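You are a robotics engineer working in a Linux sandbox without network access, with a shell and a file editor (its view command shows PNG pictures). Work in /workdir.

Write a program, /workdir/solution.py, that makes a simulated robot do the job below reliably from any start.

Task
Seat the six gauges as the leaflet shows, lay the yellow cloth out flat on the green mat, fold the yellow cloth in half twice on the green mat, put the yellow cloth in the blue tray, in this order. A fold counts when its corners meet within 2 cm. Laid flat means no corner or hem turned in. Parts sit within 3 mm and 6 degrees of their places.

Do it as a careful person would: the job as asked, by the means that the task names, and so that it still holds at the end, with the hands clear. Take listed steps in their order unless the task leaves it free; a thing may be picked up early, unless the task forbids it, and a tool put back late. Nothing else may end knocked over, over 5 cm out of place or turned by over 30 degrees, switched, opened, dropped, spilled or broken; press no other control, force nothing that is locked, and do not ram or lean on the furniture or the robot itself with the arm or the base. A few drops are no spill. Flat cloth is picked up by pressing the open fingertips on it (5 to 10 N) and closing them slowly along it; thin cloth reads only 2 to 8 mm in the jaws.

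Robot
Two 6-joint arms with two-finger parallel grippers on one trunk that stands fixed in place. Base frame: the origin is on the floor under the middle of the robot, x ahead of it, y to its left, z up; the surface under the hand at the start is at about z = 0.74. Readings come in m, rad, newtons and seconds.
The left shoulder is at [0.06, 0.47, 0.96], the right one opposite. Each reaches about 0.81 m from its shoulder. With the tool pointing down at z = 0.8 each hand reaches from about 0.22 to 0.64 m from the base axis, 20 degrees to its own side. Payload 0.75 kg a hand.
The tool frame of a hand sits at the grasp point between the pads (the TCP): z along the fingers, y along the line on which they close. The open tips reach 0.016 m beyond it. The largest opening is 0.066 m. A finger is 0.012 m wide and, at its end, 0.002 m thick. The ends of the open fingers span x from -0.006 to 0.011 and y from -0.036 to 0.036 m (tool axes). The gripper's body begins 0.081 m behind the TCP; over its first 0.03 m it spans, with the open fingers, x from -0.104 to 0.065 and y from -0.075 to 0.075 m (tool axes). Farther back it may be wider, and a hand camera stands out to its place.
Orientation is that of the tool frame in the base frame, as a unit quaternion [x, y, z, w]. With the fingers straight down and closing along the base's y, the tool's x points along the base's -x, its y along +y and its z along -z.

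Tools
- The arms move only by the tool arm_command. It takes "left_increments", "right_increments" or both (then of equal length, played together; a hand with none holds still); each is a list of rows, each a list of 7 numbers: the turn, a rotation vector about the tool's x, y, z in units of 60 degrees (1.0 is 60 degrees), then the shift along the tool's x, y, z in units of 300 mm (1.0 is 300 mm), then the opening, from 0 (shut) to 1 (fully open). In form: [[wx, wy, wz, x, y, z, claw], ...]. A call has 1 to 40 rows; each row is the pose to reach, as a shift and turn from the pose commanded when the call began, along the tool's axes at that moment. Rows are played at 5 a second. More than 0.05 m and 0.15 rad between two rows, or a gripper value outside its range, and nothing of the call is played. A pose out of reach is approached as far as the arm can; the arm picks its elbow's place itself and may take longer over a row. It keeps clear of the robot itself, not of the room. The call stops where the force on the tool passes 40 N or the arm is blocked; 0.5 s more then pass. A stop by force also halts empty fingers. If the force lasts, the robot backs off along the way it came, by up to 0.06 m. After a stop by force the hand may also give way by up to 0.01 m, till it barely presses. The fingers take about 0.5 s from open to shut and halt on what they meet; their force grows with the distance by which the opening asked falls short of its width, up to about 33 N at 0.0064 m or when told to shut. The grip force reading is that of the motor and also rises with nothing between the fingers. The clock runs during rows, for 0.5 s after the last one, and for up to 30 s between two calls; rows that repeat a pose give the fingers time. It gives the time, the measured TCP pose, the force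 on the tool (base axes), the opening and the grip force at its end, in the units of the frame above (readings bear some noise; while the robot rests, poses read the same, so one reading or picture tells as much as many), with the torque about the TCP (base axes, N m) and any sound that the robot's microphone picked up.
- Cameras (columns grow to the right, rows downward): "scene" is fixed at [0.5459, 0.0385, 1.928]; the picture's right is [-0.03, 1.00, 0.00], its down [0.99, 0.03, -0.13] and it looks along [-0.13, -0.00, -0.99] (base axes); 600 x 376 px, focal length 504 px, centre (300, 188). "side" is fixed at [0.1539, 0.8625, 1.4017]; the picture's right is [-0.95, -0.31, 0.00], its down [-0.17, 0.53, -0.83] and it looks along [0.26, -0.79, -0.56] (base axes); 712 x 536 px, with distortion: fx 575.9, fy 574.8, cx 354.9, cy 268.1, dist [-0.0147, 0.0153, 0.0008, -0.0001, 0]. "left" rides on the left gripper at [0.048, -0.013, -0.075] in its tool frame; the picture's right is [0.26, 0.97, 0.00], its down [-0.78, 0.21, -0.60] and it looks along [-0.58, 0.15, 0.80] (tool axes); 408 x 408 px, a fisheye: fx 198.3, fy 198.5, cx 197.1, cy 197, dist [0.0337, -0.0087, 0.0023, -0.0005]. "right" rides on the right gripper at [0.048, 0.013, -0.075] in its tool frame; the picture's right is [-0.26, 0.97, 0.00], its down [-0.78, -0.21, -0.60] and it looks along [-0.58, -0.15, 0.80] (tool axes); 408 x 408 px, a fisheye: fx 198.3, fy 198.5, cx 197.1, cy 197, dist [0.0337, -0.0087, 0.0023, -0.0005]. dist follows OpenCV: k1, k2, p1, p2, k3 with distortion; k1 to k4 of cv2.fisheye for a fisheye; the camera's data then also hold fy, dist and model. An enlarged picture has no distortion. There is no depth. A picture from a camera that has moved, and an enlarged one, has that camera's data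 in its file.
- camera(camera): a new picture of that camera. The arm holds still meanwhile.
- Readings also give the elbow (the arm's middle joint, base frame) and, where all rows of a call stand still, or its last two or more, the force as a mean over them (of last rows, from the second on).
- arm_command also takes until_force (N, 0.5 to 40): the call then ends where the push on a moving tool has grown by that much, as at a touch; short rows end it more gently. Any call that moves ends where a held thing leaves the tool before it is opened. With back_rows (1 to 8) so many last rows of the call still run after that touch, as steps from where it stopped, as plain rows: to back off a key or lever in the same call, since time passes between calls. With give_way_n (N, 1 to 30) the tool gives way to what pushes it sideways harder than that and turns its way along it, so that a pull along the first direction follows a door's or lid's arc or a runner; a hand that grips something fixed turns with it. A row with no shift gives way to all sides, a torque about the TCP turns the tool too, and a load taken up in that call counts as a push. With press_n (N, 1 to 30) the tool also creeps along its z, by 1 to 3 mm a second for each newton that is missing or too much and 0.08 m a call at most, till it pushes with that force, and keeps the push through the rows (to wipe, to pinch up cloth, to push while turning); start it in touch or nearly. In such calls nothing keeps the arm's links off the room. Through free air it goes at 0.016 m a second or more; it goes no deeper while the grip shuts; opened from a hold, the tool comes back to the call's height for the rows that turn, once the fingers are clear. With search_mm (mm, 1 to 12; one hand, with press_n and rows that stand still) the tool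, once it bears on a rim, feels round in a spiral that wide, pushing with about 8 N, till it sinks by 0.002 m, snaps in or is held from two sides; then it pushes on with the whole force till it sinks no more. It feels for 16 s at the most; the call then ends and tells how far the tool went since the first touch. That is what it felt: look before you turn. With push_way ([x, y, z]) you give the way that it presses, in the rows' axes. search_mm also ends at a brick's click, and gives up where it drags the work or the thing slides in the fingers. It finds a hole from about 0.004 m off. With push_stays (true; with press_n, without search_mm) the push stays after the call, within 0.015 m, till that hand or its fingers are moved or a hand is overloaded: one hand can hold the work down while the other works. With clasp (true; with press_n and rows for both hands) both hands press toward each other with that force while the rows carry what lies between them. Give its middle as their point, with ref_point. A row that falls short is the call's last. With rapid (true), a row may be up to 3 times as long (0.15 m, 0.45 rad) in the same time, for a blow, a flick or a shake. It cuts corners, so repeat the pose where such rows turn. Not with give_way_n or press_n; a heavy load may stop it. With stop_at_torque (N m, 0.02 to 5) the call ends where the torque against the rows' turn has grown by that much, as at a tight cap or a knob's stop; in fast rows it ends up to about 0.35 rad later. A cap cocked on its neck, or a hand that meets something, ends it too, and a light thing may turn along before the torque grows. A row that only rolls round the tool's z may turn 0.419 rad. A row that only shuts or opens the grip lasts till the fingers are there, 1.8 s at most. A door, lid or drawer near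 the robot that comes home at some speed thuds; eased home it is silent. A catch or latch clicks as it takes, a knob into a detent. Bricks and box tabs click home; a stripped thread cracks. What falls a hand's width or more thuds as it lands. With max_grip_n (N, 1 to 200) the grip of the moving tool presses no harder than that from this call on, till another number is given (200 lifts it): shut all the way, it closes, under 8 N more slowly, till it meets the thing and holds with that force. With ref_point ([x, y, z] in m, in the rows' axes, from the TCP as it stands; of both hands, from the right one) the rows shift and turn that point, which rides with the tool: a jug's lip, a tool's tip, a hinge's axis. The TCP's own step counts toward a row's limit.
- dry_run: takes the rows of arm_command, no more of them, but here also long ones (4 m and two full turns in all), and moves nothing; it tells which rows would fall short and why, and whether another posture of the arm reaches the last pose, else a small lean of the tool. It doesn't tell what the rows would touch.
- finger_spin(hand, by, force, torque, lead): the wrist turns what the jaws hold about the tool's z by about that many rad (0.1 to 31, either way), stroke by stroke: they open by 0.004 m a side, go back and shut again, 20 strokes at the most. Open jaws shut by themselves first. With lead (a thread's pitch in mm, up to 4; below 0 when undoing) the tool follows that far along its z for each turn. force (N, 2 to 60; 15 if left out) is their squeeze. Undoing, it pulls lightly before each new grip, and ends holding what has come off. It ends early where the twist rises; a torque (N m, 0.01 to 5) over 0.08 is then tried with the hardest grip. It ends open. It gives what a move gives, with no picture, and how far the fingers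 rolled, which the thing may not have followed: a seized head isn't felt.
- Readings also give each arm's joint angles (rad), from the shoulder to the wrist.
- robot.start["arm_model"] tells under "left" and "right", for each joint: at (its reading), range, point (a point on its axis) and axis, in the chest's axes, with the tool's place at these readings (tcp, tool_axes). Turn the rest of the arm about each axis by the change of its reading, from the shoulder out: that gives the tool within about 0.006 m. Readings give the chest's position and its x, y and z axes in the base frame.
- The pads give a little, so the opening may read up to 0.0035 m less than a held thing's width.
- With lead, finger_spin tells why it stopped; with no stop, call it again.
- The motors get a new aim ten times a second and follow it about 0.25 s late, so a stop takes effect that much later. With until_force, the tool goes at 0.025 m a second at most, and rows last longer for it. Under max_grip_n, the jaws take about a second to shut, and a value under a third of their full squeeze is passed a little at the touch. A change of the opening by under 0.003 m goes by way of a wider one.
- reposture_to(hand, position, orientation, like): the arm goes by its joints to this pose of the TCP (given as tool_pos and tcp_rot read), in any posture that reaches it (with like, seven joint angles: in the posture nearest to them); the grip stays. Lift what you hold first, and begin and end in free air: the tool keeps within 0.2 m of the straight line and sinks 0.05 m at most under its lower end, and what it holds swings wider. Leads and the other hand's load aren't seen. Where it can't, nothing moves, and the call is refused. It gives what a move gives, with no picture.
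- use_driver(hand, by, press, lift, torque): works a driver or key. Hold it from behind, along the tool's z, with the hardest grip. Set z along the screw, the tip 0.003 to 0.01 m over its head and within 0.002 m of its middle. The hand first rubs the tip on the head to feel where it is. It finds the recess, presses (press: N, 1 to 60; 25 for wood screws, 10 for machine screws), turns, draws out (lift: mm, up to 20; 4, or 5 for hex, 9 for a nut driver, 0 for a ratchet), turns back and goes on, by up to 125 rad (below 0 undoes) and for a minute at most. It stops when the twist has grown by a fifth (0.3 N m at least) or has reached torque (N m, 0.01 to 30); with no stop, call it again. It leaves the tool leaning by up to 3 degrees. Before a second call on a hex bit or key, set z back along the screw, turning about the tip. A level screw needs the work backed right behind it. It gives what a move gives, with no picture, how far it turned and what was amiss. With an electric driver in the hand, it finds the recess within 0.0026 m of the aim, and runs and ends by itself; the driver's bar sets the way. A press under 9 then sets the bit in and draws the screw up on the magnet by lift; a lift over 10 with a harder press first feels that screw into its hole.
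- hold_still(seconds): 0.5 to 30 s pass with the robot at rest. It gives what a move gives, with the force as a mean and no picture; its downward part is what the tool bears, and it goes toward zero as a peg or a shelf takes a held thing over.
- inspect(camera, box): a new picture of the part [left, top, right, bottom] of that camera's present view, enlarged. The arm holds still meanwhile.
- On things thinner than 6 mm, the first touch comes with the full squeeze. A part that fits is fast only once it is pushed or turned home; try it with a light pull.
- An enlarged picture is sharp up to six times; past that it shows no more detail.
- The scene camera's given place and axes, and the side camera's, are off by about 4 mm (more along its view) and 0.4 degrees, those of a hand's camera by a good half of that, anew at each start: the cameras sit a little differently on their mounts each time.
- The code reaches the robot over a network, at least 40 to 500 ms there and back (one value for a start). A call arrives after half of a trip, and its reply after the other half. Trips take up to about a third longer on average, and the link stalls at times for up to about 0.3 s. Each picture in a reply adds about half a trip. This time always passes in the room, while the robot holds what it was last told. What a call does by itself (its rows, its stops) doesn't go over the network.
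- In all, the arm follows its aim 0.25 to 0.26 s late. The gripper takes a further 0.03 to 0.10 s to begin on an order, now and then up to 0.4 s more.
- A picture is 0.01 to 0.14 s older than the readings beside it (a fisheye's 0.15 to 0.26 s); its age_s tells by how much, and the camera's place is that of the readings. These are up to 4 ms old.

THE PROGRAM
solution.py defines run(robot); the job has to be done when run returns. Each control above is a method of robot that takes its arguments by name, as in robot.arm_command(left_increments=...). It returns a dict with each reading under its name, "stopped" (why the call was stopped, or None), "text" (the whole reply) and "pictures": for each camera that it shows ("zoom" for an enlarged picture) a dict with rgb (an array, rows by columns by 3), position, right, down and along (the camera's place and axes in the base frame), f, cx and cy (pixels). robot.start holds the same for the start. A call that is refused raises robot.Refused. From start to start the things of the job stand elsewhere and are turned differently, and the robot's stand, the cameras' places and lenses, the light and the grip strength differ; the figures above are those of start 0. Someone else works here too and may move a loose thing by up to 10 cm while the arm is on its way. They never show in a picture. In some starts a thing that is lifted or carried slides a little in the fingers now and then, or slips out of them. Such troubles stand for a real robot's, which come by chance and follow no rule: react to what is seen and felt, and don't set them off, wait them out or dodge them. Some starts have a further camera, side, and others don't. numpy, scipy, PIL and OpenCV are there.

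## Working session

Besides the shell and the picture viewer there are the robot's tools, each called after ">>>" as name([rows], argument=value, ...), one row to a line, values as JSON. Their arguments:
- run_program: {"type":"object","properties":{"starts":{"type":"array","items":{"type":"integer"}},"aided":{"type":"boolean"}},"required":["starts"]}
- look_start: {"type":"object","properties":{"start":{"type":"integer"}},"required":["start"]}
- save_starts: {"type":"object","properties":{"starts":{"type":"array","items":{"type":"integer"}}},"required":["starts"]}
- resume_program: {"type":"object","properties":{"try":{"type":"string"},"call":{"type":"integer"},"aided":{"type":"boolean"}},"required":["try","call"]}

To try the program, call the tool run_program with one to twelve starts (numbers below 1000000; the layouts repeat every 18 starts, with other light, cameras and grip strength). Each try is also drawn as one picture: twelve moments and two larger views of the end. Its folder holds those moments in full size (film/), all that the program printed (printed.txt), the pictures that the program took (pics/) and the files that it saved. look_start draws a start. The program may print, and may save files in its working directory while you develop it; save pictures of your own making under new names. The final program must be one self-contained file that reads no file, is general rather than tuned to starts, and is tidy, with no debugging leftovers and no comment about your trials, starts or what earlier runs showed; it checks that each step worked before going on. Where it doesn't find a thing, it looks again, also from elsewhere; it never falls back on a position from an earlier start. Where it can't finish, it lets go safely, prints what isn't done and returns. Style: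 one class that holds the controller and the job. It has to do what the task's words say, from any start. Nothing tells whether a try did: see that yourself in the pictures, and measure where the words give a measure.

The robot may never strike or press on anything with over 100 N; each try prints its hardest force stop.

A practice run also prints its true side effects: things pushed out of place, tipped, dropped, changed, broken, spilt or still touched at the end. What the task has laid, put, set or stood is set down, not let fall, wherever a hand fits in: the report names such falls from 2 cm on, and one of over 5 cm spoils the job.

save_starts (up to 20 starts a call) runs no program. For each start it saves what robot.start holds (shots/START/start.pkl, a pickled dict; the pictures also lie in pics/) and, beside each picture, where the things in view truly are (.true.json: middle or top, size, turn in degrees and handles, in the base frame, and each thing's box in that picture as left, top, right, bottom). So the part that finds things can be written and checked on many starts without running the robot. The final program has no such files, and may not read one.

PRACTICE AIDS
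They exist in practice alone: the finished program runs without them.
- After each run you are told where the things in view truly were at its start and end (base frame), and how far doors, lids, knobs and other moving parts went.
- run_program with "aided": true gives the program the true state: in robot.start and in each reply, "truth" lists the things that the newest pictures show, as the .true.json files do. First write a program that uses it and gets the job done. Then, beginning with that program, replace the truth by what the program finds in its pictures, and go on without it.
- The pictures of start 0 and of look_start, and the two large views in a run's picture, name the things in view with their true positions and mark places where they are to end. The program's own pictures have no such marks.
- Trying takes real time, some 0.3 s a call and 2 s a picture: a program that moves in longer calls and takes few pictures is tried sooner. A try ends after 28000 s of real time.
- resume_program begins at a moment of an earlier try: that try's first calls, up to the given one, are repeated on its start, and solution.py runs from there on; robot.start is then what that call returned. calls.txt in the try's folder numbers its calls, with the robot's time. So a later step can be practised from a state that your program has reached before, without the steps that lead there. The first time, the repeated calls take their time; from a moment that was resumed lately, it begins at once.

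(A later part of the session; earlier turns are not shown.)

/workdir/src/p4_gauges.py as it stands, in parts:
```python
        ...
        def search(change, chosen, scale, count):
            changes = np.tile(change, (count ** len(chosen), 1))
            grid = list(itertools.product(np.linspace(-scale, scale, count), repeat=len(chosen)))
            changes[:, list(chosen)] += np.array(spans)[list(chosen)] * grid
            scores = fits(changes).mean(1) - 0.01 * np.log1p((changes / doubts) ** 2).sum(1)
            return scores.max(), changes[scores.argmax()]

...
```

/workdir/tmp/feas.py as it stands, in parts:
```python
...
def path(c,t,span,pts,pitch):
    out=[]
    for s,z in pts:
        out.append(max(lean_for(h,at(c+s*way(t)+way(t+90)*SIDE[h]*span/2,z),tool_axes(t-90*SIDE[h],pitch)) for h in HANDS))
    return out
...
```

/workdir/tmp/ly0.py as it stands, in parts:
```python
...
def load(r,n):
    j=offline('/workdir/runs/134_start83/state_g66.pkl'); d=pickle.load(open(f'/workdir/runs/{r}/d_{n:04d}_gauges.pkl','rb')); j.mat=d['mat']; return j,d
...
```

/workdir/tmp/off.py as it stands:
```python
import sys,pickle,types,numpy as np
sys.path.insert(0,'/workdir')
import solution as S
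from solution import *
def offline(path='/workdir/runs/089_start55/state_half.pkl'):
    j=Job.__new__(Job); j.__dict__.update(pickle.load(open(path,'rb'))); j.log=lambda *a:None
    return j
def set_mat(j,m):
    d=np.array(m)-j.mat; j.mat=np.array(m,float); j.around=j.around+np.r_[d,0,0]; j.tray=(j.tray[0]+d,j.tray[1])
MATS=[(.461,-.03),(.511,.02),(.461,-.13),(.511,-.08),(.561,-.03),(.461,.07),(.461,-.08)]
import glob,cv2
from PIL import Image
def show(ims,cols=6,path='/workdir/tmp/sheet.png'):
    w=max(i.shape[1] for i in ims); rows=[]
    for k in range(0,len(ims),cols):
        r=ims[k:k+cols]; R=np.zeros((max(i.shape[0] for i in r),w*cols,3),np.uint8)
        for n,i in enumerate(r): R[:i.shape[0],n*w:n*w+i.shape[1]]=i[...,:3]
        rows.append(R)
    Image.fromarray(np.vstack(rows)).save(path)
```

```bash
cd /workdir; sed -n 176,275p src/p4_gauges.py; sed -n 500,569p src/p4_gauges.py; python3 - <<'E'
import sys; sys.path.insert(0,'/workdir/tmp')
from off import *
a=np.array(Image.open('runs/158_start96/pics/003_zoom.png').convert('RGB')); b=np.array(Image.open('runs/158_start96/pics/004_zoom.png').convert('RGB'))
c=np.array(Image.open('runs/158_start96/pics/002_scene.png').convert('RGB'))
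print(a.shape,b.shape); show([a,b],2)
E
grep -h " stand " runs/15[78]_*/log.txt | grep -v fit | cut -c1-100 | head -50
```

```text
    def on_stand(self, point, margin=0.0):
        middle, yaw = self.stand
        return (np.abs(np.array([way(yaw), way(yaw + 90)]) @ (point[:2] - middle)) < STAND_SIZE / 2 - margin).all()

    def unseen(self):
        return [gauge for gauge in GAUGES[::-1] if gauge not in self.places and gauge not in self.toppled]

    def spot_gauges(self, pictures, middle, reach):
        """Adds the gauges that pictures show to those known, the surest first."""
        for least in (0.65, 0.55, 0.48):
            for gauge in self.unseen():
                taken = [(place, other.radius + gauge.radius - 0.003) for other, place in self.places.items()]
                taken += [(place, 0.02) for other, place in self.missed[-4:] if other == gauge]
                place, score = self.find_gauge(pictures, gauge, at(middle, TABLE_Z), reach, step=MAP_STEP, avoid=taken)
                if score <= least and gauge.bore:
                    place, score = self.find_gauge(pictures, gauge, at(self.stand[0], PEG_TOP), 0.11, step=MAP_STEP, avoid=taken)
                if score > least:
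                    self.places[gauge] = self.along_sight(pictures[0], gauge, place)
            for plug in [gauge for gauge in self.unseen() if not gauge.bore]:
                found = self.find_toppled(pictures, plug, at(middle, TABLE_Z + plug.radius), reach, least + 0.1)
                if found:
                    raised = at(self.on_plane(pictures[0], self.project(pictures[0], found[0]), STAND_TOP + plug.radius), STAND_TOP + plug.radius)
                    self.toppled[plug] = raised if self.on_stand(raised) else found[0], found[1]

    def find_toppled(self, pictures, plug, guess, reach, least):
        """Where near a guess a plug lies on its side: the middle of its handle and the heading of its foot, or None."""
        points = self.plane(guess[:2] - reach, (2 * np.ones(2) * reach / MAP_STEP).astype(int), guess[2])
        image = self.mosaic(pictures, points)
        red, yellow, light = self.tints(image)
        painted = {"green": (red < -0.62) & (yellow > 0.2), "orange": red > 0.42, "blue": (yellow < -0.3) & (light > 3.8),
                   "black": (light < 4.5) & (np.abs(red) < 0.15) & (np.abs(yellow) < 0.2)}[plug.name.split()[0]]
        painted = cv2.morphologyEx(cv2.morphologyEx(painted.astype(np.uint8), cv2.MORPH_OPEN, disc(1)), cv2.MORPH_CLOSE, disc(4))
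        labels, count = ndimage.label(cv2.morphologyEx(painted, cv2.MORPH_OPEN, disc(4)))
        steel, hits = ndimage.uniform_filter(self.is_steel(image).astype(float), 5), []
        probes = [(along, across * plug.radius) for along in (0.028, 0.034, 0.04) for across in (-0.5, 0, 0.5)]
        probes += [(0.036, -plug.radius - 0.007), (0.036, plug.radius + 0.007), (0.053, 0), (-0.038, 0)]
        for label in range(1, count + 1):
            middle, size, angle = cv2.minAreaRect(points[labels == label][:, :2].astype(np.float32))
            if 0.036 < max(size) < 0.056 and 0.7 * plug.radius < min(size) < 2.2 * plug.radius:
                for yaw in angle + 90 * (size[0] < size[1]) + np.array([0, 180]):
                    cells = (middle + probes @ np.array([way(yaw), way(yaw + 90)]) - points[0, 0, :2]) / MAP_STEP
                    shares = ndimage.map_coordinates(steel, cells.T, order=1)
                    hits.append((shares[:9].mean() - 0.6 * shares[9:].mean(), at(middle, guess[2]), yaw))
        self.log("toppled?", plug.name, [(round(h[0], 2), np.round(h[1], 3).tolist(), round(h[2])) for h in hits])  #dbg
        score, middle, yaw = max(hits, key=lambda hit: hit[0], default=(0, None, None))
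        return (middle, yaw) if score > least else None

    def along_sight(self, picture, gauge, foot, z=None):
        """The foot of a gauge whose top looks as if it stood at this one, if it is at another height."""
        pixel = self.project(picture, foot + UP * gauge.height)
        if z is None:
            z = STAND_TOP if self.on_stand(self.along_sight(picture, gauge, foot, STAND_TOP)) else self.ground(foot)
        return at(self.on_plane(picture, pixel, z + gauge.height), z)

    def look_at_gauges(self, pictures=None):
        """Finds the stand, the gauges, and the outlines of everything else."""
        low, high = self.mat + [-0.22, 0.0], self.mat + [0.21, 0.64]
        if pictures is None:
            self.park(*HANDS)
            pictures = [self.take("scene")] + self.take_tiles(low, high)
        self.dump("gauges", pictures=pictures, mat=self.mat, truth=self.robot._last.get("truth"))  #dbg
        self.find_stand(pictures)
        self.overhead = pictures[0]
        self.seated = [gauge for gauge in self.seated if self.find_gauge(pictures, gauge, self.seat(gauge), 0.0025)[1] > 0.42]
        self.places = {gauge: self.seat(gauge) for gauge in self.seated}
        self.toppled = {}
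        self.spot_gauges(pictures, (low + high) / 2, (high - low) / 2)
        for middle in self.mat + [[-0.05, 0.46], [0.06, 0.34], [-0.07, 0.24]]:
            if self.unseen():
                place = at(middle - [0.03, 0], 0.92)
                self.reach_over("left", place, self.easy_axes("left", place, pitch=15), 1.0)
                picture = self.locate("left")
                for gauge in self.unseen():
                    if self.sits(picture, gauge):
                        self.seated.append(gauge)
                        self.places[gauge] = self.seat(gauge)
                self.spot_gauges([picture], middle, 0.14)
        points = self.plane(low, ((high - low) / 0.002).astype(int), TABLE_Z + 0.01, 0.002)
        things = cv2.morphologyEx(1 - self.is_bench(self.mosaic(pictures, points), 0), cv2.MORPH_OPEN, disc(2))
        seen = cv2.erode(self.sample(pictures[0], points)[1].astype(np.uint8), disc(4)) > 0
        self.outlines = points[(things > cv2.erode(things, disc(1))) & seen][::2, :2]
        self.log("gauges", {g.name: np.round(p, 4).tolist() for g, p in self.places.items()}, len(self.outlines))  #dbg

    def sits(self, picture, gauge):
        """Whether a hand camera's picture shows a gauge fully down in its seat."""
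        place, score = self.find_gauge([picture], gauge, self.seat(gauge), 0.005)
        self.log("check", gauge.name, (place - self.seat(gauge)) * 1e3, score)  #dbg
        return score > 0.42 and length(place - self.seat(gauge)) < 0.004

    def posts(self, but=None):
        """The things around the stand as upright posts, leaving out one gauge."""
        outlines = self.outlines
        if but in self.places:
            outlines = outlines[length(outlines - self.places[but][:2]) > but.radius + 0.008]
        if but in self.toppled:
            middle, yaw = self.toppled[but]
            along, across = np.array([way(yaw), way(yaw + 90)]) @ (outlines - middle[:2]).T
            outlines = outlines[(np.abs(along - 0.007) > 0.046) | (np.abs(across) > but.radius + 0.008)]
        posts = [(x, y, gauge.radius, z + gauge.height) for gauge, (x, y, z) in self.places.items() if gauge != but]
        return np.array(posts + [(*point, 0.001, STAND_TOP) for point in outlines])
        handle, up = (middle - place) @ axes * [1, 0, 1], unit(at(-way(yaw), 0) @ axes * [1, 0, 1])
        self.move(pace=0.025, left=[{"by": UP * 0.12}, {"to": at(foot, 0.89), "axes": self.easy_axes("left", at(foot, 0.89), new_yaw)}])
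        if upright:
            self.held = handle - HANDLE_MIDDLE * up, up
            axes = tool_axes(new_yaw, facing * (lean - 90))
            self.move(pace=0.025, left=self.foot_to(foot + UP * 0.06, axes))
            self.stand_on(plug, foot, axes)
        else:
            axes = tool_axes(new_yaw, lean * facing)
            self.move(pace=0.025, left={"to": foot + UP * (plug.radius + 0.05) - axes @ handle, "axes": axes})
            self.lower_to(foot + UP * plug.radius - axes @ handle)
            self.release(plug)

    def free_hand(self):
        """Opens the left hand, after lowering whatever gauge it still holds onto what is below."""
        if self.held is not None and self.opening("left") > 0.01:
            place, axes = self.goal["left"]
            with contextlib.suppress(Trouble):
                self.move(pace=0.008, options={"until_force": 15},
                          left=self.foot_to(at(place + axes @ self.held[0], TABLE_Z - 0.002), axes))
        self.held = None
        self.move(rest=0, left={"claw": max(self.claw["left"], min(1.0, (self.opening("left") + 0.008) / MAX_OPENING))})

    def seat_gauge(self, gauge):
        """Takes one gauge to its seat; if that fails while it is held, it is set down again."""
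        take, put = self.plan_transfer(gauge)
        foot = self.hover(gauge, take)
        if foot is not None:
            self.pick_gauge(gauge, foot, take)
            try:
                self.enter_seat(gauge, put)
            except Trouble as trouble:
                self.log("TROUBLE held", trouble)  #dbg
                if self.opening("left") > gauge.radius:
                    self.set_down(gauge)
                raise
            self.release(gauge)
            picture = self.locate("left")
            self.fit_stand(picture)
            if not self.sits(picture, gauge):
                raise Trouble(f"the {gauge.name} gauge does not sit in its place")
        self.seated.append(gauge)
        self.places[gauge] = self.seat(gauge)

    def seat_gauges(self):
        """Seats the plugs and then the rings, as the leaflet shows, and checks them from above.
        A gauge that gives trouble again and again is left till last."""
        self.look_at_gauges(self.tiles)
        self.park("right")
        troubles = dict.fromkeys(GAUGES, 0)
        for _ in range(MOST_GAUGE_ROUNDS):
            for gauge in sorted(GAUGES, key=lambda gauge: (troubles[gauge] // 2, gauge not in self.toppled)):
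                try:
                    self.save_state(f"g{self.robot._n}")  #dbg
                    if gauge in self.toppled:
                        self.stand_up(gauge)
                        break
                    if gauge not in self.seated:
                        self.seat_gauge(gauge)
                except self.mishaps as trouble:
                    print("Trying again:", trouble)
                    self.log("TROUBLE", trouble)  #dbg
                    troubles[gauge] += 1
                    with contextlib.suppress(*self.mishaps):
                        self.free_hand()
                    break
            self.persist(self.look_at_gauges)
            if len(self.seated) == len(GAUGES):
                return
        raise Trouble("not all gauges could be seated")
(376, 600, 3) (376, 600, 3)
[c20 t22 w35] stand [0.6494 0.6697 0.6852 0.7387 0.7617 0.7911] [0.5833 0.3573] -0.1217
[c129 t224 w299] stand [0.6307 0.7274 0.7007 0.7573 0.7229 0.7053] [0.5801 0.3582] 1.368
[c157 t276 w353] stand [0.5594 0.7362 0.7208 0.7513 0.728 0.7157] [0.5789 0.3566] 2.324
[c196 t347 w424] stand [0.5968 0.75 0.6801 0.7543 0.6683 0.6497] [0.5802 0.3564] 2.47
[c21 t22 w27] stand [0.7627 0.7584 0.7386 0.6958 0.7603 0.7677] [0.585 0.2537] -0.08691
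[c145 t248 w337] stand [0.7281 0.7363 0.7101 0.7051 0.7129 0.6901] [0.5851 0.254 ] 0.1932
[c187 t321 w430] stand [0.747 0.7558 0.7034 0.7282 0.718 0.7233] [0.5879 0.2537] 0.3163
[c18 t17 w22] stand [0.5011 0.5848 0.6055 0.6631 0.6677 0.6937] [0.5883 0.3552] -0.001191
[c138 t223 w308] stand [0.5334 0.6511 0.6923 0.6386 0.5724 0.6684] [0.589 0.3551] -0.003725
[c160 t259 w361] stand [0.5057 0.6398 0.5903 0.606 0.5918 0.6449] [0.5896 0.3551] 0.2142
[c18 t16 w22] stand [0.5286 0.5124 0.5046 0.5455 0.6749 0.6796] [0.5399 0.3056] 0.3421
[c138 t212 w314] stand [0.6869 0.687 0.6823 0.6704 0.7867 0.7513] [0.5419 0.3047] 1.074
[c18 t19 w24] stand [0.7156 0.6596 0.6035 0.5355 0.5627 0.5076] [0.5865 0.3513] -0.1168
[c101 t167 w223] stand [0.8309 0.7044 0.7594 0.7103 0.5669 0.4955] [0.5875 0.3511] -0.03955
[c142 t239 w343] stand [0.8205 0.7426 0.7349 0.712 0.7131 0.8059] [0.5902 0.3506] -0.3314
[c19 t18 w29] stand [0.6858 0.6758 0.6985 0.6847 0.7775 0.7771] [0.6366 0.3021] 0.1395
[c136 t207 w303] stand [0.7267 0.7053 0.6662 0.6219 0.7624 0.7307] [0.64 0.3013] -0.04096
[c164 t247 w352] stand [0.7132 0.7197 0.6808 0.6834 0.7647 0.2026] [0.6356 0.3031] -2.029
[c170 t259 w364] TROUBLE held the gauge stand is no longer where it stood
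[c175 t272 w374] TROUBLE the gauge stand is no longer where it stood
[c184 t276 w380] stand [0.6944 0.7453 0.6762 0.7029 0.7601 0.737 ] [0.6269 0.3052] -5.75
[c195 t288 w391] stand [0.7022 0.7412 0.6731 0.7095 0.7588 0.7392] [0.6269 0.3052] -5.746
[c230 t339 w443] stand [0.743 0.7169 0.6894 0.7042 0.7554 0.7578] [0.6338 0.3032] -3.113
[c20 t18 w32] stand [0.7738 0.7447 0.7952 0.7776 0.8089 0.7953] [0.5357 0.2999] -0.02511
[c136 t210 w308] stand [0.7911 0.7729 0.792 0.7269 0.708 0.7332] [0.5323 0.3 ] 1.739
[c186 t291 w405] stand [0.8158 0.7934 0.7875 0.7142 0.7627 0.7472] [0.5358 0.2996] 1.131
[c19 t20 w32] stand [0.6208 0.6597 0.7104 0.6868 0.7371 0.7105] [0.5806 0.3608] 0.2328
[c160 t270 w370] stand [0.6732 0.6845 0.6916 0.6205 0.6998 0.6554] [0.5841 0.3599] 0.09045
[c19 t19 w25] stand [0.7562 0.7497 0.7561 0.7647 0.822 0.7885] [0.5401 0.1975] -0.3339
[c141 t227 w321] stand [0.7567 0.7991 0.7829 0.7443 0.755 0.7518] [0.5444 0.1959] 0.5533
[c20 t20 w37] stand [0.7538 0.7974 0.7793 0.7794 0.799 0.7865] [0.586 0.2524] -0.09033
[c116 t184 w266] stand [0.8013 0.8344 0.7881 0.8099 0.724 0.7108] [0.5866 0.2524] 0.06063
[c140 t222 w318] stand [0.806 0.8333 0.8142 0.8158 0.7506 0.733 ] [0.5878 0.2517] 0.6416
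[c21 t20 w26] stand [0.7775 0.7829 0.7253 0.7101 0.7507 0.7143] [0.6369 0.3034] -0.09414
[c66 t98 w138] stand [0.674 0.7425 0.7293 0.6937 0.7397 0.7316] [0.6369 0.3035] -0.03456
[c90 t138 w193] stand [0.7256 0.7477 0.7338 0.6482 0.7138 0.6666] [0.6369 0.3037] -0.03606
[c171 t275 w395] stand [0.7464 0.7779 0.7466 0.7174 0.7341 0.7037] [0.6427 0.3028] -0.5797
[c194 t313 w439] stand [0.7686 0.7478 0.7443 0.7269 0.7101 0.7071] [0.645 0.302] 0.4055
[c19 t22 w33] stand [0.6477 0.7014 0.7205 0.7634 0.7501 0.7358] [0.5355 0.4058] 0.1441
[c143 t261 w349] stand [0.6585 0.7581 0.7581 0.7576 0.6846 0.6451] [0.5379 0.4069] -0.3279
[c165 t299 w393] stand [0.6803 0.7482 0.7375 0.7501 0.6679 0.7039] [0.5393 0.4065] 0.2893
[c19 t18 w23] stand [0.7264 0.762 0.7642 0.7389 0.7834 0.7691] [0.6366 0.3056] 0.2144
[c18 t17 w23] stand [0.4458 0.4666 0.4768 0.5128 0.6863 0.7359] [0.5387 0.255 ] 0.268
[c19 t20 w24] stand [0.6931 0.6917 0.6758 0.6487 0.7257 0.6428] [0.5893 0.3566] -0.01103
[c18 t17 w19] stand [0.6217 0.6706 0.7297 0.763 0.7998 0.7865] [0.5879 0.2537] -0.1358
[c20 t18 w23] stand [0.757 0.7434 0.7662 0.7369 0.762 0.7697] [0.5813 0.3576] 0.3222
[c18 t19 w20] stand [0.759 0.7374 0.6582 0.6082 0.6777 0.6825] [0.5358 0.3071] -0.159
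[c20 t18 w22] stand [0.7494 0.7162 0.6863 0.6433 0.7264 0.6873] [0.5853 0.3564] 0.5668
[c20 t22 w25] stand [0.7224 0.738 0.7359 0.7397 0.7919 0.7738] [0.6358 0.3053] 0.03179
[c16 t20 w20] stand [0.1812 0.1693 0.2576 0.1899 0.4927 0.4322] [0.5373 0.3034] -0.1047
```

View /workdir/tmp/sheet.png

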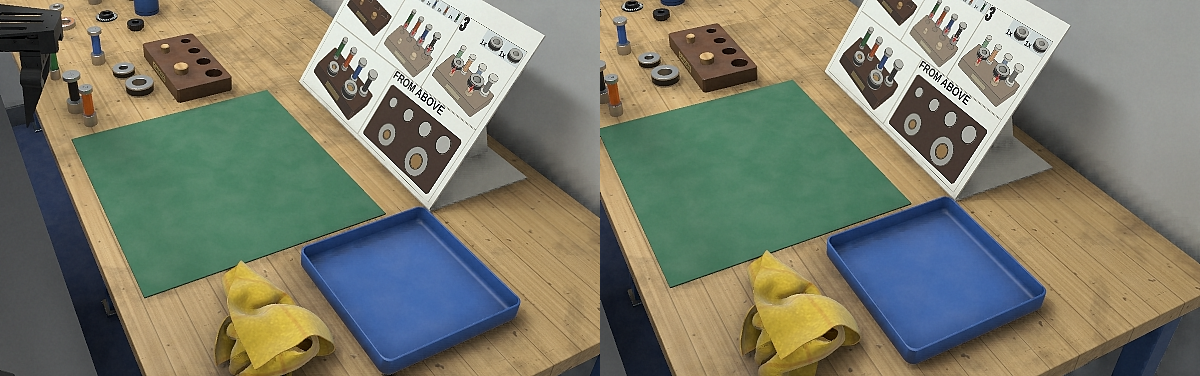

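```bash
cd /workdir; python3 - <<'E'
import glob,json,re,numpy as np
seen={}
for f in glob.glob('runs/*/pics/000_scene.json')+glob.glob('shots/*/pics/000_scene.json'):
    n=int(re.search(r'(?:start|shots/)(\d+)',f).group(1)); d=json.load(open(f)); seen[n]=d
print(len(seen), list(seen[96].keys()))
for n,d in sorted(seen.items()):
    a=np.array(d['along']); t=np.degrees(np.arccos(-a[2]))
    if t>12 or n in (0,95): print(n,np.round(d['position'],2),'tilt',round(t),'f',round(d['f']),np.round(a,2),np.round(d['right'],2))
print(sorted(seen))
E
```

```text
76 ['position', 'right', 'down', 'along', 'f', 'cx', 'cy', 'age_s']
0 [0.55 0.04 1.93] tilt 7 f 504 [-0.13 -0.   -0.99] [-0.03  1.    0.  ]
1 [ 0.71 -0.04  1.93] tilt 15 f 395 [-0.25  0.05 -0.97] [0.21 0.98 0.  ]
2 [0.12 0.2  1.88] tilt 23 f 371 [ 0.23 -0.32 -0.92] [-0.81 -0.59  0.  ]
3 [0.21 0.24 1.87] tilt 19 f 314 [ 0.17 -0.27 -0.95] [-0.85 -0.52  0.  ]
4 [0.27 0.19 1.89] tilt 16 f 372 [ 0.23 -0.15 -0.96] [-0.53 -0.85  0.  ]
5 [ 0.12 -0.17  1.88] tilt 17 f 401 [ 0.22  0.2  -0.95] [ 0.66 -0.75  0.  ]
6 [0.69 0.17 2.24] tilt 13 f 516 [-0.19 -0.12 -0.97] [-0.55  0.84  0.  ]
7 [0.18 0.23 1.9 ] tilt 18 f 351 [ 0.26 -0.17 -0.95] [-0.54 -0.84  0.  ]
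8 [0.25 0.18 1.92] tilt 15 f 346 [ 0.15 -0.2  -0.97] [-0.81 -0.59  0.  ]
9 [0.08 0.31 2.27] tilt 16 f 442 [ 0.19 -0.2  -0.96] [-0.72 -0.69  0.  ]
11 [ 0.59 -0.33  1.89] tilt 17 f 284 [-0.13  0.27 -0.95] [0.9  0.44 0.  ]
13 [0.48 0.34 1.9 ] tilt 18 f 322 [-0.05 -0.3  -0.95] [-0.99  0.16  0.  ]
14 [ 0.74 -0.2   1.87] tilt 19 f 320 [-0.28  0.18 -0.94] [0.53 0.85 0.  ]
16 [-0.02  0.17  2.24] tilt 18 f 516 [ 0.3  -0.04 -0.95] [-0.14 -0.99  0.  ]
17 [0.05 0.02 2.24] tilt 19 f 516 [ 0.33  0.01 -0.95] [ 0.04 -1.    0.  ]
23 [0.2  0.45 1.88] tilt 18 f 292 [ 0.12 -0.28 -0.95] [-0.92 -0.4   0.  ]
24 [0.61 0.24 1.88] tilt 21 f 392 [-0.25 -0.26 -0.93] [-0.73  0.68  0.  ]
25 [ 0.72 -0.11  1.93] tilt 14 f 382 [-0.22  0.08 -0.97] [0.35 0.94 0.  ]
27 [0.69 0.14 1.93] tilt 18 f 424 [-0.3  -0.1  -0.95] [-0.3   0.95  0.  ]
30 [0.2  0.15 1.92] tilt 16 f 447 [ 0.25 -0.12 -0.96] [-0.44 -0.9   0.  ]
31 [ 0.78 -0.15  2.27] tilt 13 f 500 [-0.22  0.08 -0.97] [0.34 0.94 0.  ]
35 [0.12 0.34 2.33] tilt 19 f 516 [ 0.23 -0.24 -0.94] [-0.72 -0.7   0.  ]
38 [ 0.74 -0.14  1.89] tilt 19 f 396 [-0.32  0.07 -0.95] [0.2  0.98 0.  ]
44 [0.59 0.13 1.94] tilt 14 f 384 [-0.19 -0.16 -0.97] [-0.64  0.77  0.  ]
46 [0.24 0.16 1.92] tilt 13 f 331 [ 0.19 -0.13 -0.97] [-0.56 -0.83  0.  ]
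54 [ 0.63 -0.09  1.91] tilt 13 f 361 [-0.21  0.08 -0.97] [0.36 0.93 0.  ]
55 [ 0.2  -0.16  1.92] tilt 17 f 501 [ 0.21  0.2  -0.96] [ 0.7  -0.72  0.  ]
57 [0.66 0.22 1.88] tilt 20 f 436 [-0.21 -0.27 -0.94] [-0.79  0.61  0.  ]
58 [ 0.08 -0.15  2.21] tilt 21 f 516 [ 0.34  0.11 -0.93] [ 0.3  -0.95  0.  ]
59 [ 0.06 -0.03  2.26] tilt 13 f 516 [ 0.2   0.11 -0.97] [ 0.5  -0.87  0.  ]
62 [0.68 0.07 1.93] tilt 15 f 409 [-0.24 -0.09 -0.97] [-0.34  0.94  0.  ]
65 [0.63 0.21 2.26] tilt 16 f 516 [-0.21 -0.18 -0.96] [-0.66  0.76  0.  ]
72 [0.22 0.11 1.92] tilt 13 f 385 [ 0.18 -0.13 -0.98] [-0.59 -0.81  0.  ]
73 [0.06 0.41 2.24] tilt 21 f 487 [ 0.23 -0.27 -0.93] [-0.76 -0.65  0.  ]
74 [ 0.38 -0.41  2.27] tilt 13 f 442 [ 0.    0.22 -0.97] [ 1.   -0.01  0.  ]
75 [ 0.69 -0.25  1.89] tilt 17 f 334 [-0.26  0.12 -0.96] [0.41 0.91 0.  ]
76 [0.31 0.17 1.91] tilt 13 f 369 [ 0.2  -0.12 -0.97] [-0.52 -0.85  0.  ]
77 [0.57 0.19 1.94] tilt 12 f 408 [-0.2  -0.06 -0.98] [-0.28  0.96  0.  ]
78 [ 0.65 -0.29  2.24] tilt 16 f 399 [-0.22  0.16 -0.96] [0.6 0.8 0. ]
79 [0.19 0.25 1.89] tilt 18 f 306 [ 0.19 -0.24 -0.95] [-0.78 -0.63  0.  ]
80 [0.55 0.23 1.93] tilt 12 f 376 [-0.11 -0.19 -0.98] [-0.87  0.5   0.  ]
81 [ 0.7  -0.15  1.91] tilt 17 f 343 [-0.26  0.12 -0.96] [0.43 0.9  0.  ]
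84 [ 0.15 -0.08  1.91] tilt 15 f 399 [ 0.23  0.12 -0.96] [ 0.45 -0.89  0.  ]
85 [ 0.68 -0.1   1.94] tilt 12 f 386 [-0.2   0.07 -0.98] [0.31 0.95 0.  ]
86 [ 0.22 -0.26  1.88] tilt 19 f 436 [ 0.18  0.28 -0.94] [ 0.84 -0.55  0.  ]
87 [0.68 0.33 1.87] tilt 23 f 450 [-0.29 -0.26 -0.92] [-0.67  0.74  0.  ]
89 [0.17 0.24 1.88] tilt 22 f 401 [ 0.32 -0.19 -0.93] [-0.51 -0.86  0.  ]
90 [0.21 0.22 1.89] tilt 16 f 343 [ 0.15 -0.24 -0.96] [-0.86 -0.51  0.  ]
91 [-0.04 -0.16  2.22] tilt 20 f 516 [ 0.32  0.14 -0.94] [ 0.41 -0.91  0.  ]
92 [-0.02  0.17  2.22] tilt 21 f 516 [ 0.32 -0.16 -0.94] [-0.44 -0.9   0.  ]
95 [ 0.17 -0.08  1.91] tilt 12 f 389 [ 0.17  0.12 -0.98] [ 0.58 -0.81  0.  ]
96 [ 0.13 -0.86  1.44] tilt 56 f 501 [ 0.36  0.74 -0.56] [ 0.9  -0.44  0.  ]
98 [ 0.67 -0.28  1.89] tilt 14 f 362 [-0.2   0.14 -0.97] [0.58 0.82 0.  ]
99 [0.69 0.44 2.23] tilt 22 f 495 [-0.24 -0.28 -0.93] [-0.75  0.66  0.  ]
101 [0.57 0.35 2.23] tilt 18 f 480 [-0.16 -0.27 -0.95] [-0.86  0.5   0.  ]
102 [ 0.8  -0.1   1.87] tilt 19 f 375 [-0.3   0.12 -0.95] [0.36 0.93 0.  ]
103 [ 0.31 -0.29  1.92] tilt 14 f 315 [ 0.12  0.22 -0.97] [ 0.87 -0.5   0.  ]
104 [0.19 0.35 1.88] tilt 21 f 350 [ 0.21 -0.3  -0.93] [-0.81 -0.58  0.  ]
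107 [0.26 0.15 1.92] tilt 14 f 345 [ 0.18 -0.15 -0.97] [-0.64 -0.77  0.  ]
[0, 1, 2, 3, 4, 5, 6, 7, 8, 9, 10, 11, 12, 13, 14, 15, 16, 17, 21, 22, 23, 24, 25, 27, 30, 31, 35, 38, 44, 46, 54, 55, 56, 57, 58, 59, 62, 64, 65, 66, 72, 73, 74, 75, 76, 77, 78, 79, 80, 81, 82, 83, 84, 85, 86, 87, 88, 89, 90, 91, 92, 93, 94, 95, 96, 97, 98, 99, 100, 101, 102, 103, 104, 105, 106, 107]
```

>>> save_starts(starts=[1000,1001,1002,1003,1004,1005,1006,1007,1008,1009,1010,1011,1012,1013,1014,1015,1016,1017,1018,1019])

```text
shots/1000: start.pkl, pics/000_scene.true.json, pics/000_right.true.json, pics/000_left.true.json, pics/000_side.true.json
shots/1001: start.pkl, pics/000_scene.true.json, pics/000_right.true.json, pics/000_left.true.json, pics/000_side.true.json
shots/1002: start.pkl, pics/000_scene.true.json, pics/000_right.true.json, pics/000_left.true.json, pics/000_side.true.json
shots/1003: start.pkl, pics/000_scene.true.json, pics/000_right.true.json, pics/000_left.true.json, pics/000_side.true.json
shots/1004: start.pkl, pics/000_scene.true.json, pics/000_right.true.json, pics/000_left.true.json, pics/000_side.true.json
shots/1005: start.pkl, pics/000_scene.true.json, pics/000_right.true.json, pics/000_left.true.json, pics/000_side.true.json
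shots/1006: start.pkl, pics/000_scene.true.json, pics/000_right.true.json, pics/000_left.true.json, pics/000_side.true.json
shots/1007: start.pkl, pics/000_scene.true.json, pics/000_right.true.json, pics/000_left.true.json, pics/000_side.true.json
shots/1008: start.pkl, pics/000_scene.true.json, pics/000_right.true.json, pics/000_left.true.json, pics/000_side.true.json
shots/1009: start.pkl, pics/000_scene.true.json, pics/000_right.true.json, pics/000_left.true.json, pics/000_side.true.json
shots/1010: start.pkl, pics/000_scene.true.json, pics/000_right.true.json, pics/000_left.true.json, pics/000_side.true.json
shots/1011: start.pkl, pics/000_scene.true.json, pics/000_right.true.json, pics/000_left.true.json, pics/000_side.true.json
shots/1012: start.pkl, pics/000_scene.true.json, pics/000_right.true.json, pics/000_left.true.json, pics/000_side.true.json
shots/1013: start.pkl, pics/000_scene.true.json, pics/000_right.true.json, pics/000_left.true.json, pics/000_side.true.json
shots/1014: start.pkl, pics/000_scene.true.json, pics/000_right.true.json, pics/000_left.true.json, pics/000_side.true.json
shots/1015: start.pkl, pics/000_scene.true.json, pics/000_right.true.json, pics/000_left.true.json, pics/000_side.true.json
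shots/1016: start.pkl, pics/000_scene.true.json, pics/000_right.true.json, pics/000_left.true.json, pics/000_side.true.json
shots/1017: start.pkl, pics/000_scene.true.json, pics/000_right.true.json, pics/000_left.true.json, pics/000_side.true.json
shots/1018: start.pkl, pics/000_scene.true.json, pics/000_right.true.json, pics/000_left.true.json, pics/000_side.true.json
shots/1019: start.pkl, pics/000_scene.true.json, pics/000_right.true.json, pics/000_left.true.json, pics/000_side.true.json
```

```bash
cd /workdir; cat > tmp/cams.py <<'E'
import glob,json,re,numpy as np
seen={}
for f in glob.glob('runs/*/pics/000_scene.json')+glob.glob('shots/*/pics/000_scene.json'):
    n=int(re.search(r'(?:start|shots/)(\d+)',f).group(1)); seen[n]=json.load(open(f))
print(len(seen))
for n,d in sorted(seen.items()):
    a=np.array(d['along']); t=np.degrees(np.arccos(-a[2]))
    if t>25: print(n,np.round(d['position'],2),'tilt',round(t),'f',round(d['f']),np.round(a,2),np.round(d['right'],2))
E
python3 tmp/cams.py
```

```text
96
96 [ 0.13 -0.86  1.44] tilt 56 f 501 [ 0.36  0.74 -0.56] [ 0.9  -0.44  0.  ]
```

>>> save_starts(starts=[1020,1021,1022,1023,1024,1025,1026,1027,1028,1029,1030,1031,1032,1033,1034,1035,1036,1037,1038,1039])

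```text
shots/1020: start.pkl, pics/000_scene.true.json, pics/000_right.true.json, pics/000_left.true.json, pics/000_side.true.json
shots/1021: start.pkl, pics/000_scene.true.json, pics/000_right.true.json, pics/000_left.true.json, pics/000_side.true.json
shots/1022: start.pkl, pics/000_scene.true.json, pics/000_right.true.json, pics/000_left.true.json, pics/000_side.true.json
shots/1023: start.pkl, pics/000_scene.true.json, pics/000_right.true.json, pics/000_left.true.json, pics/000_side.true.json
shots/1024: start.pkl, pics/000_scene.true.json, pics/000_right.true.json, pics/000_left.true.json, pics/000_side.true.json
shots/1025: start.pkl, pics/000_scene.true.json, pics/000_right.true.json, pics/000_left.true.json, pics/000_side.true.json
shots/1026: start.pkl, pics/000_scene.true.json, pics/000_right.true.json, pics/000_left.true.json, pics/000_side.true.json
shots/1027: start.pkl, pics/000_scene.true.json, pics/000_right.true.json, pics/000_left.true.json, pics/000_side.true.json
shots/1028: start.pkl, pics/000_scene.true.json, pics/000_right.true.json, pics/000_left.true.json, pics/000_side.true.json
shots/1029: start.pkl, pics/000_scene.true.json, pics/000_right.true.json, pics/000_left.true.json, pics/000_side.true.json
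shots/1030: start.pkl, pics/000_scene.true.json, pics/000_right.true.json, pics/000_left.true.json, pics/000_side.true.json
shots/1031: start.pkl, pics/000_scene.true.json, pics/000_right.true.json, pics/000_left.true.json, pics/000_side.true.json
shots/1032: start.pkl, pics/000_scene.true.json, pics/000_right.true.json, pics/000_left.true.json, pics/000_side.true.json
shots/1033: start.pkl, pics/000_scene.true.json, pics/000_right.true.json, pics/000_left.true.json, pics/000_side.true.json
shots/1034: start.pkl, pics/000_scene.true.json, pics/000_right.true.json, pics/000_left.true.json, pics/000_side.true.json
shots/1035: start.pkl, pics/000_scene.true.json, pics/000_right.true.json, pics/000_left.true.json, pics/000_side.true.json
shots/1036: start.pkl, pics/000_scene.true.json, pics/000_right.true.json, pics/000_left.true.json, pics/000_side.true.json
shots/1037: start.pkl, pics/000_scene.true.json, pics/000_right.true.json, pics/000_left.true.json, pics/000_side.true.json
shots/1038: start.pkl, pics/000_scene.true.json, pics/000_right.true.json, pics/000_left.true.json, pics/000_side.true.json
shots/1039: start.pkl, pics/000_scene.true.json, pics/000_right.true.json, pics/000_left.true.json, pics/000_side.true.json
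```

>>> save_starts(starts=[1040,1041,1042,1043,1044,1045,1046,1047,1048,1049,1050,1051,1052,1053,1054,1055,1056,1057,1058,1059])

```text
shots/1040: start.pkl, pics/000_scene.true.json, pics/000_right.true.json, pics/000_left.true.json, pics/000_side.true.json
shots/1041: start.pkl, pics/000_scene.true.json, pics/000_right.true.json, pics/000_left.true.json, pics/000_side.true.json
shots/1042: start.pkl, pics/000_scene.true.json, pics/000_right.true.json, pics/000_left.true.json, pics/000_side.true.json
shots/1043: start.pkl, pics/000_scene.true.json, pics/000_right.true.json, pics/000_left.true.json, pics/000_side.true.json
shots/1044: start.pkl, pics/000_scene.true.json, pics/000_right.true.json, pics/000_left.true.json, pics/000_side.true.json
shots/1045: start.pkl, pics/000_scene.true.json, pics/000_right.true.json, pics/000_left.true.json, pics/000_side.true.json
shots/1046: start.pkl, pics/000_scene.true.json, pics/000_right.true.json, pics/000_left.true.json, pics/000_side.true.json
shots/1047: start.pkl, pics/000_scene.true.json, pics/000_right.true.json, pics/000_left.true.json, pics/000_side.true.json
shots/1048: start.pkl, pics/000_scene.true.json, pics/000_right.true.json, pics/000_left.true.json, pics/000_side.true.json
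shots/1049: start.pkl, pics/000_scene.true.json, pics/000_right.true.json, pics/000_left.true.json, pics/000_side.true.json
shots/1050: start.pkl, pics/000_scene.true.json, pics/000_right.true.json, pics/000_left.true.json, pics/000_side.true.json
shots/1051: start.pkl, pics/000_scene.true.json, pics/000_right.true.json, pics/000_left.true.json, pics/000_side.true.json
shots/1052: start.pkl, pics/000_scene.true.json, pics/000_right.true.json, pics/000_left.true.json, pics/000_side.true.json
shots/1053: start.pkl, pics/000_scene.true.json, pics/000_right.true.json, pics/000_left.true.json, pics/000_side.true.json
shots/1054: start.pkl, pics/000_scene.true.json, pics/000_right.true.json, pics/000_left.true.json, pics/000_side.true.json
shots/1055: start.pkl, pics/000_scene.true.json, pics/000_right.true.json, pics/000_left.true.json, pics/000_side.true.json
shots/1056: start.pkl, pics/000_scene.true.json, pics/000_right.true.json, pics/000_left.true.json, pics/000_side.true.json
shots/1057: start.pkl, pics/000_scene.true.json, pics/000_right.true.json, pics/000_left.true.json, pics/000_side.true.json
shots/1058: start.pkl, pics/000_scene.true.json, pics/000_right.true.json, pics/000_left.true.json, pics/000_side.true.json
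shots/1059: start.pkl, pics/000_scene.true.json, pics/000_right.true.json, pics/000_left.true.json, pics/000_side.true.json
```

```bash
cd /workdir; python3 tmp/cams.py
```

```text
136
96 [ 0.13 -0.86  1.44] tilt 56 f 501 [ 0.36  0.74 -0.56] [ 0.9  -0.44  0.  ]
```

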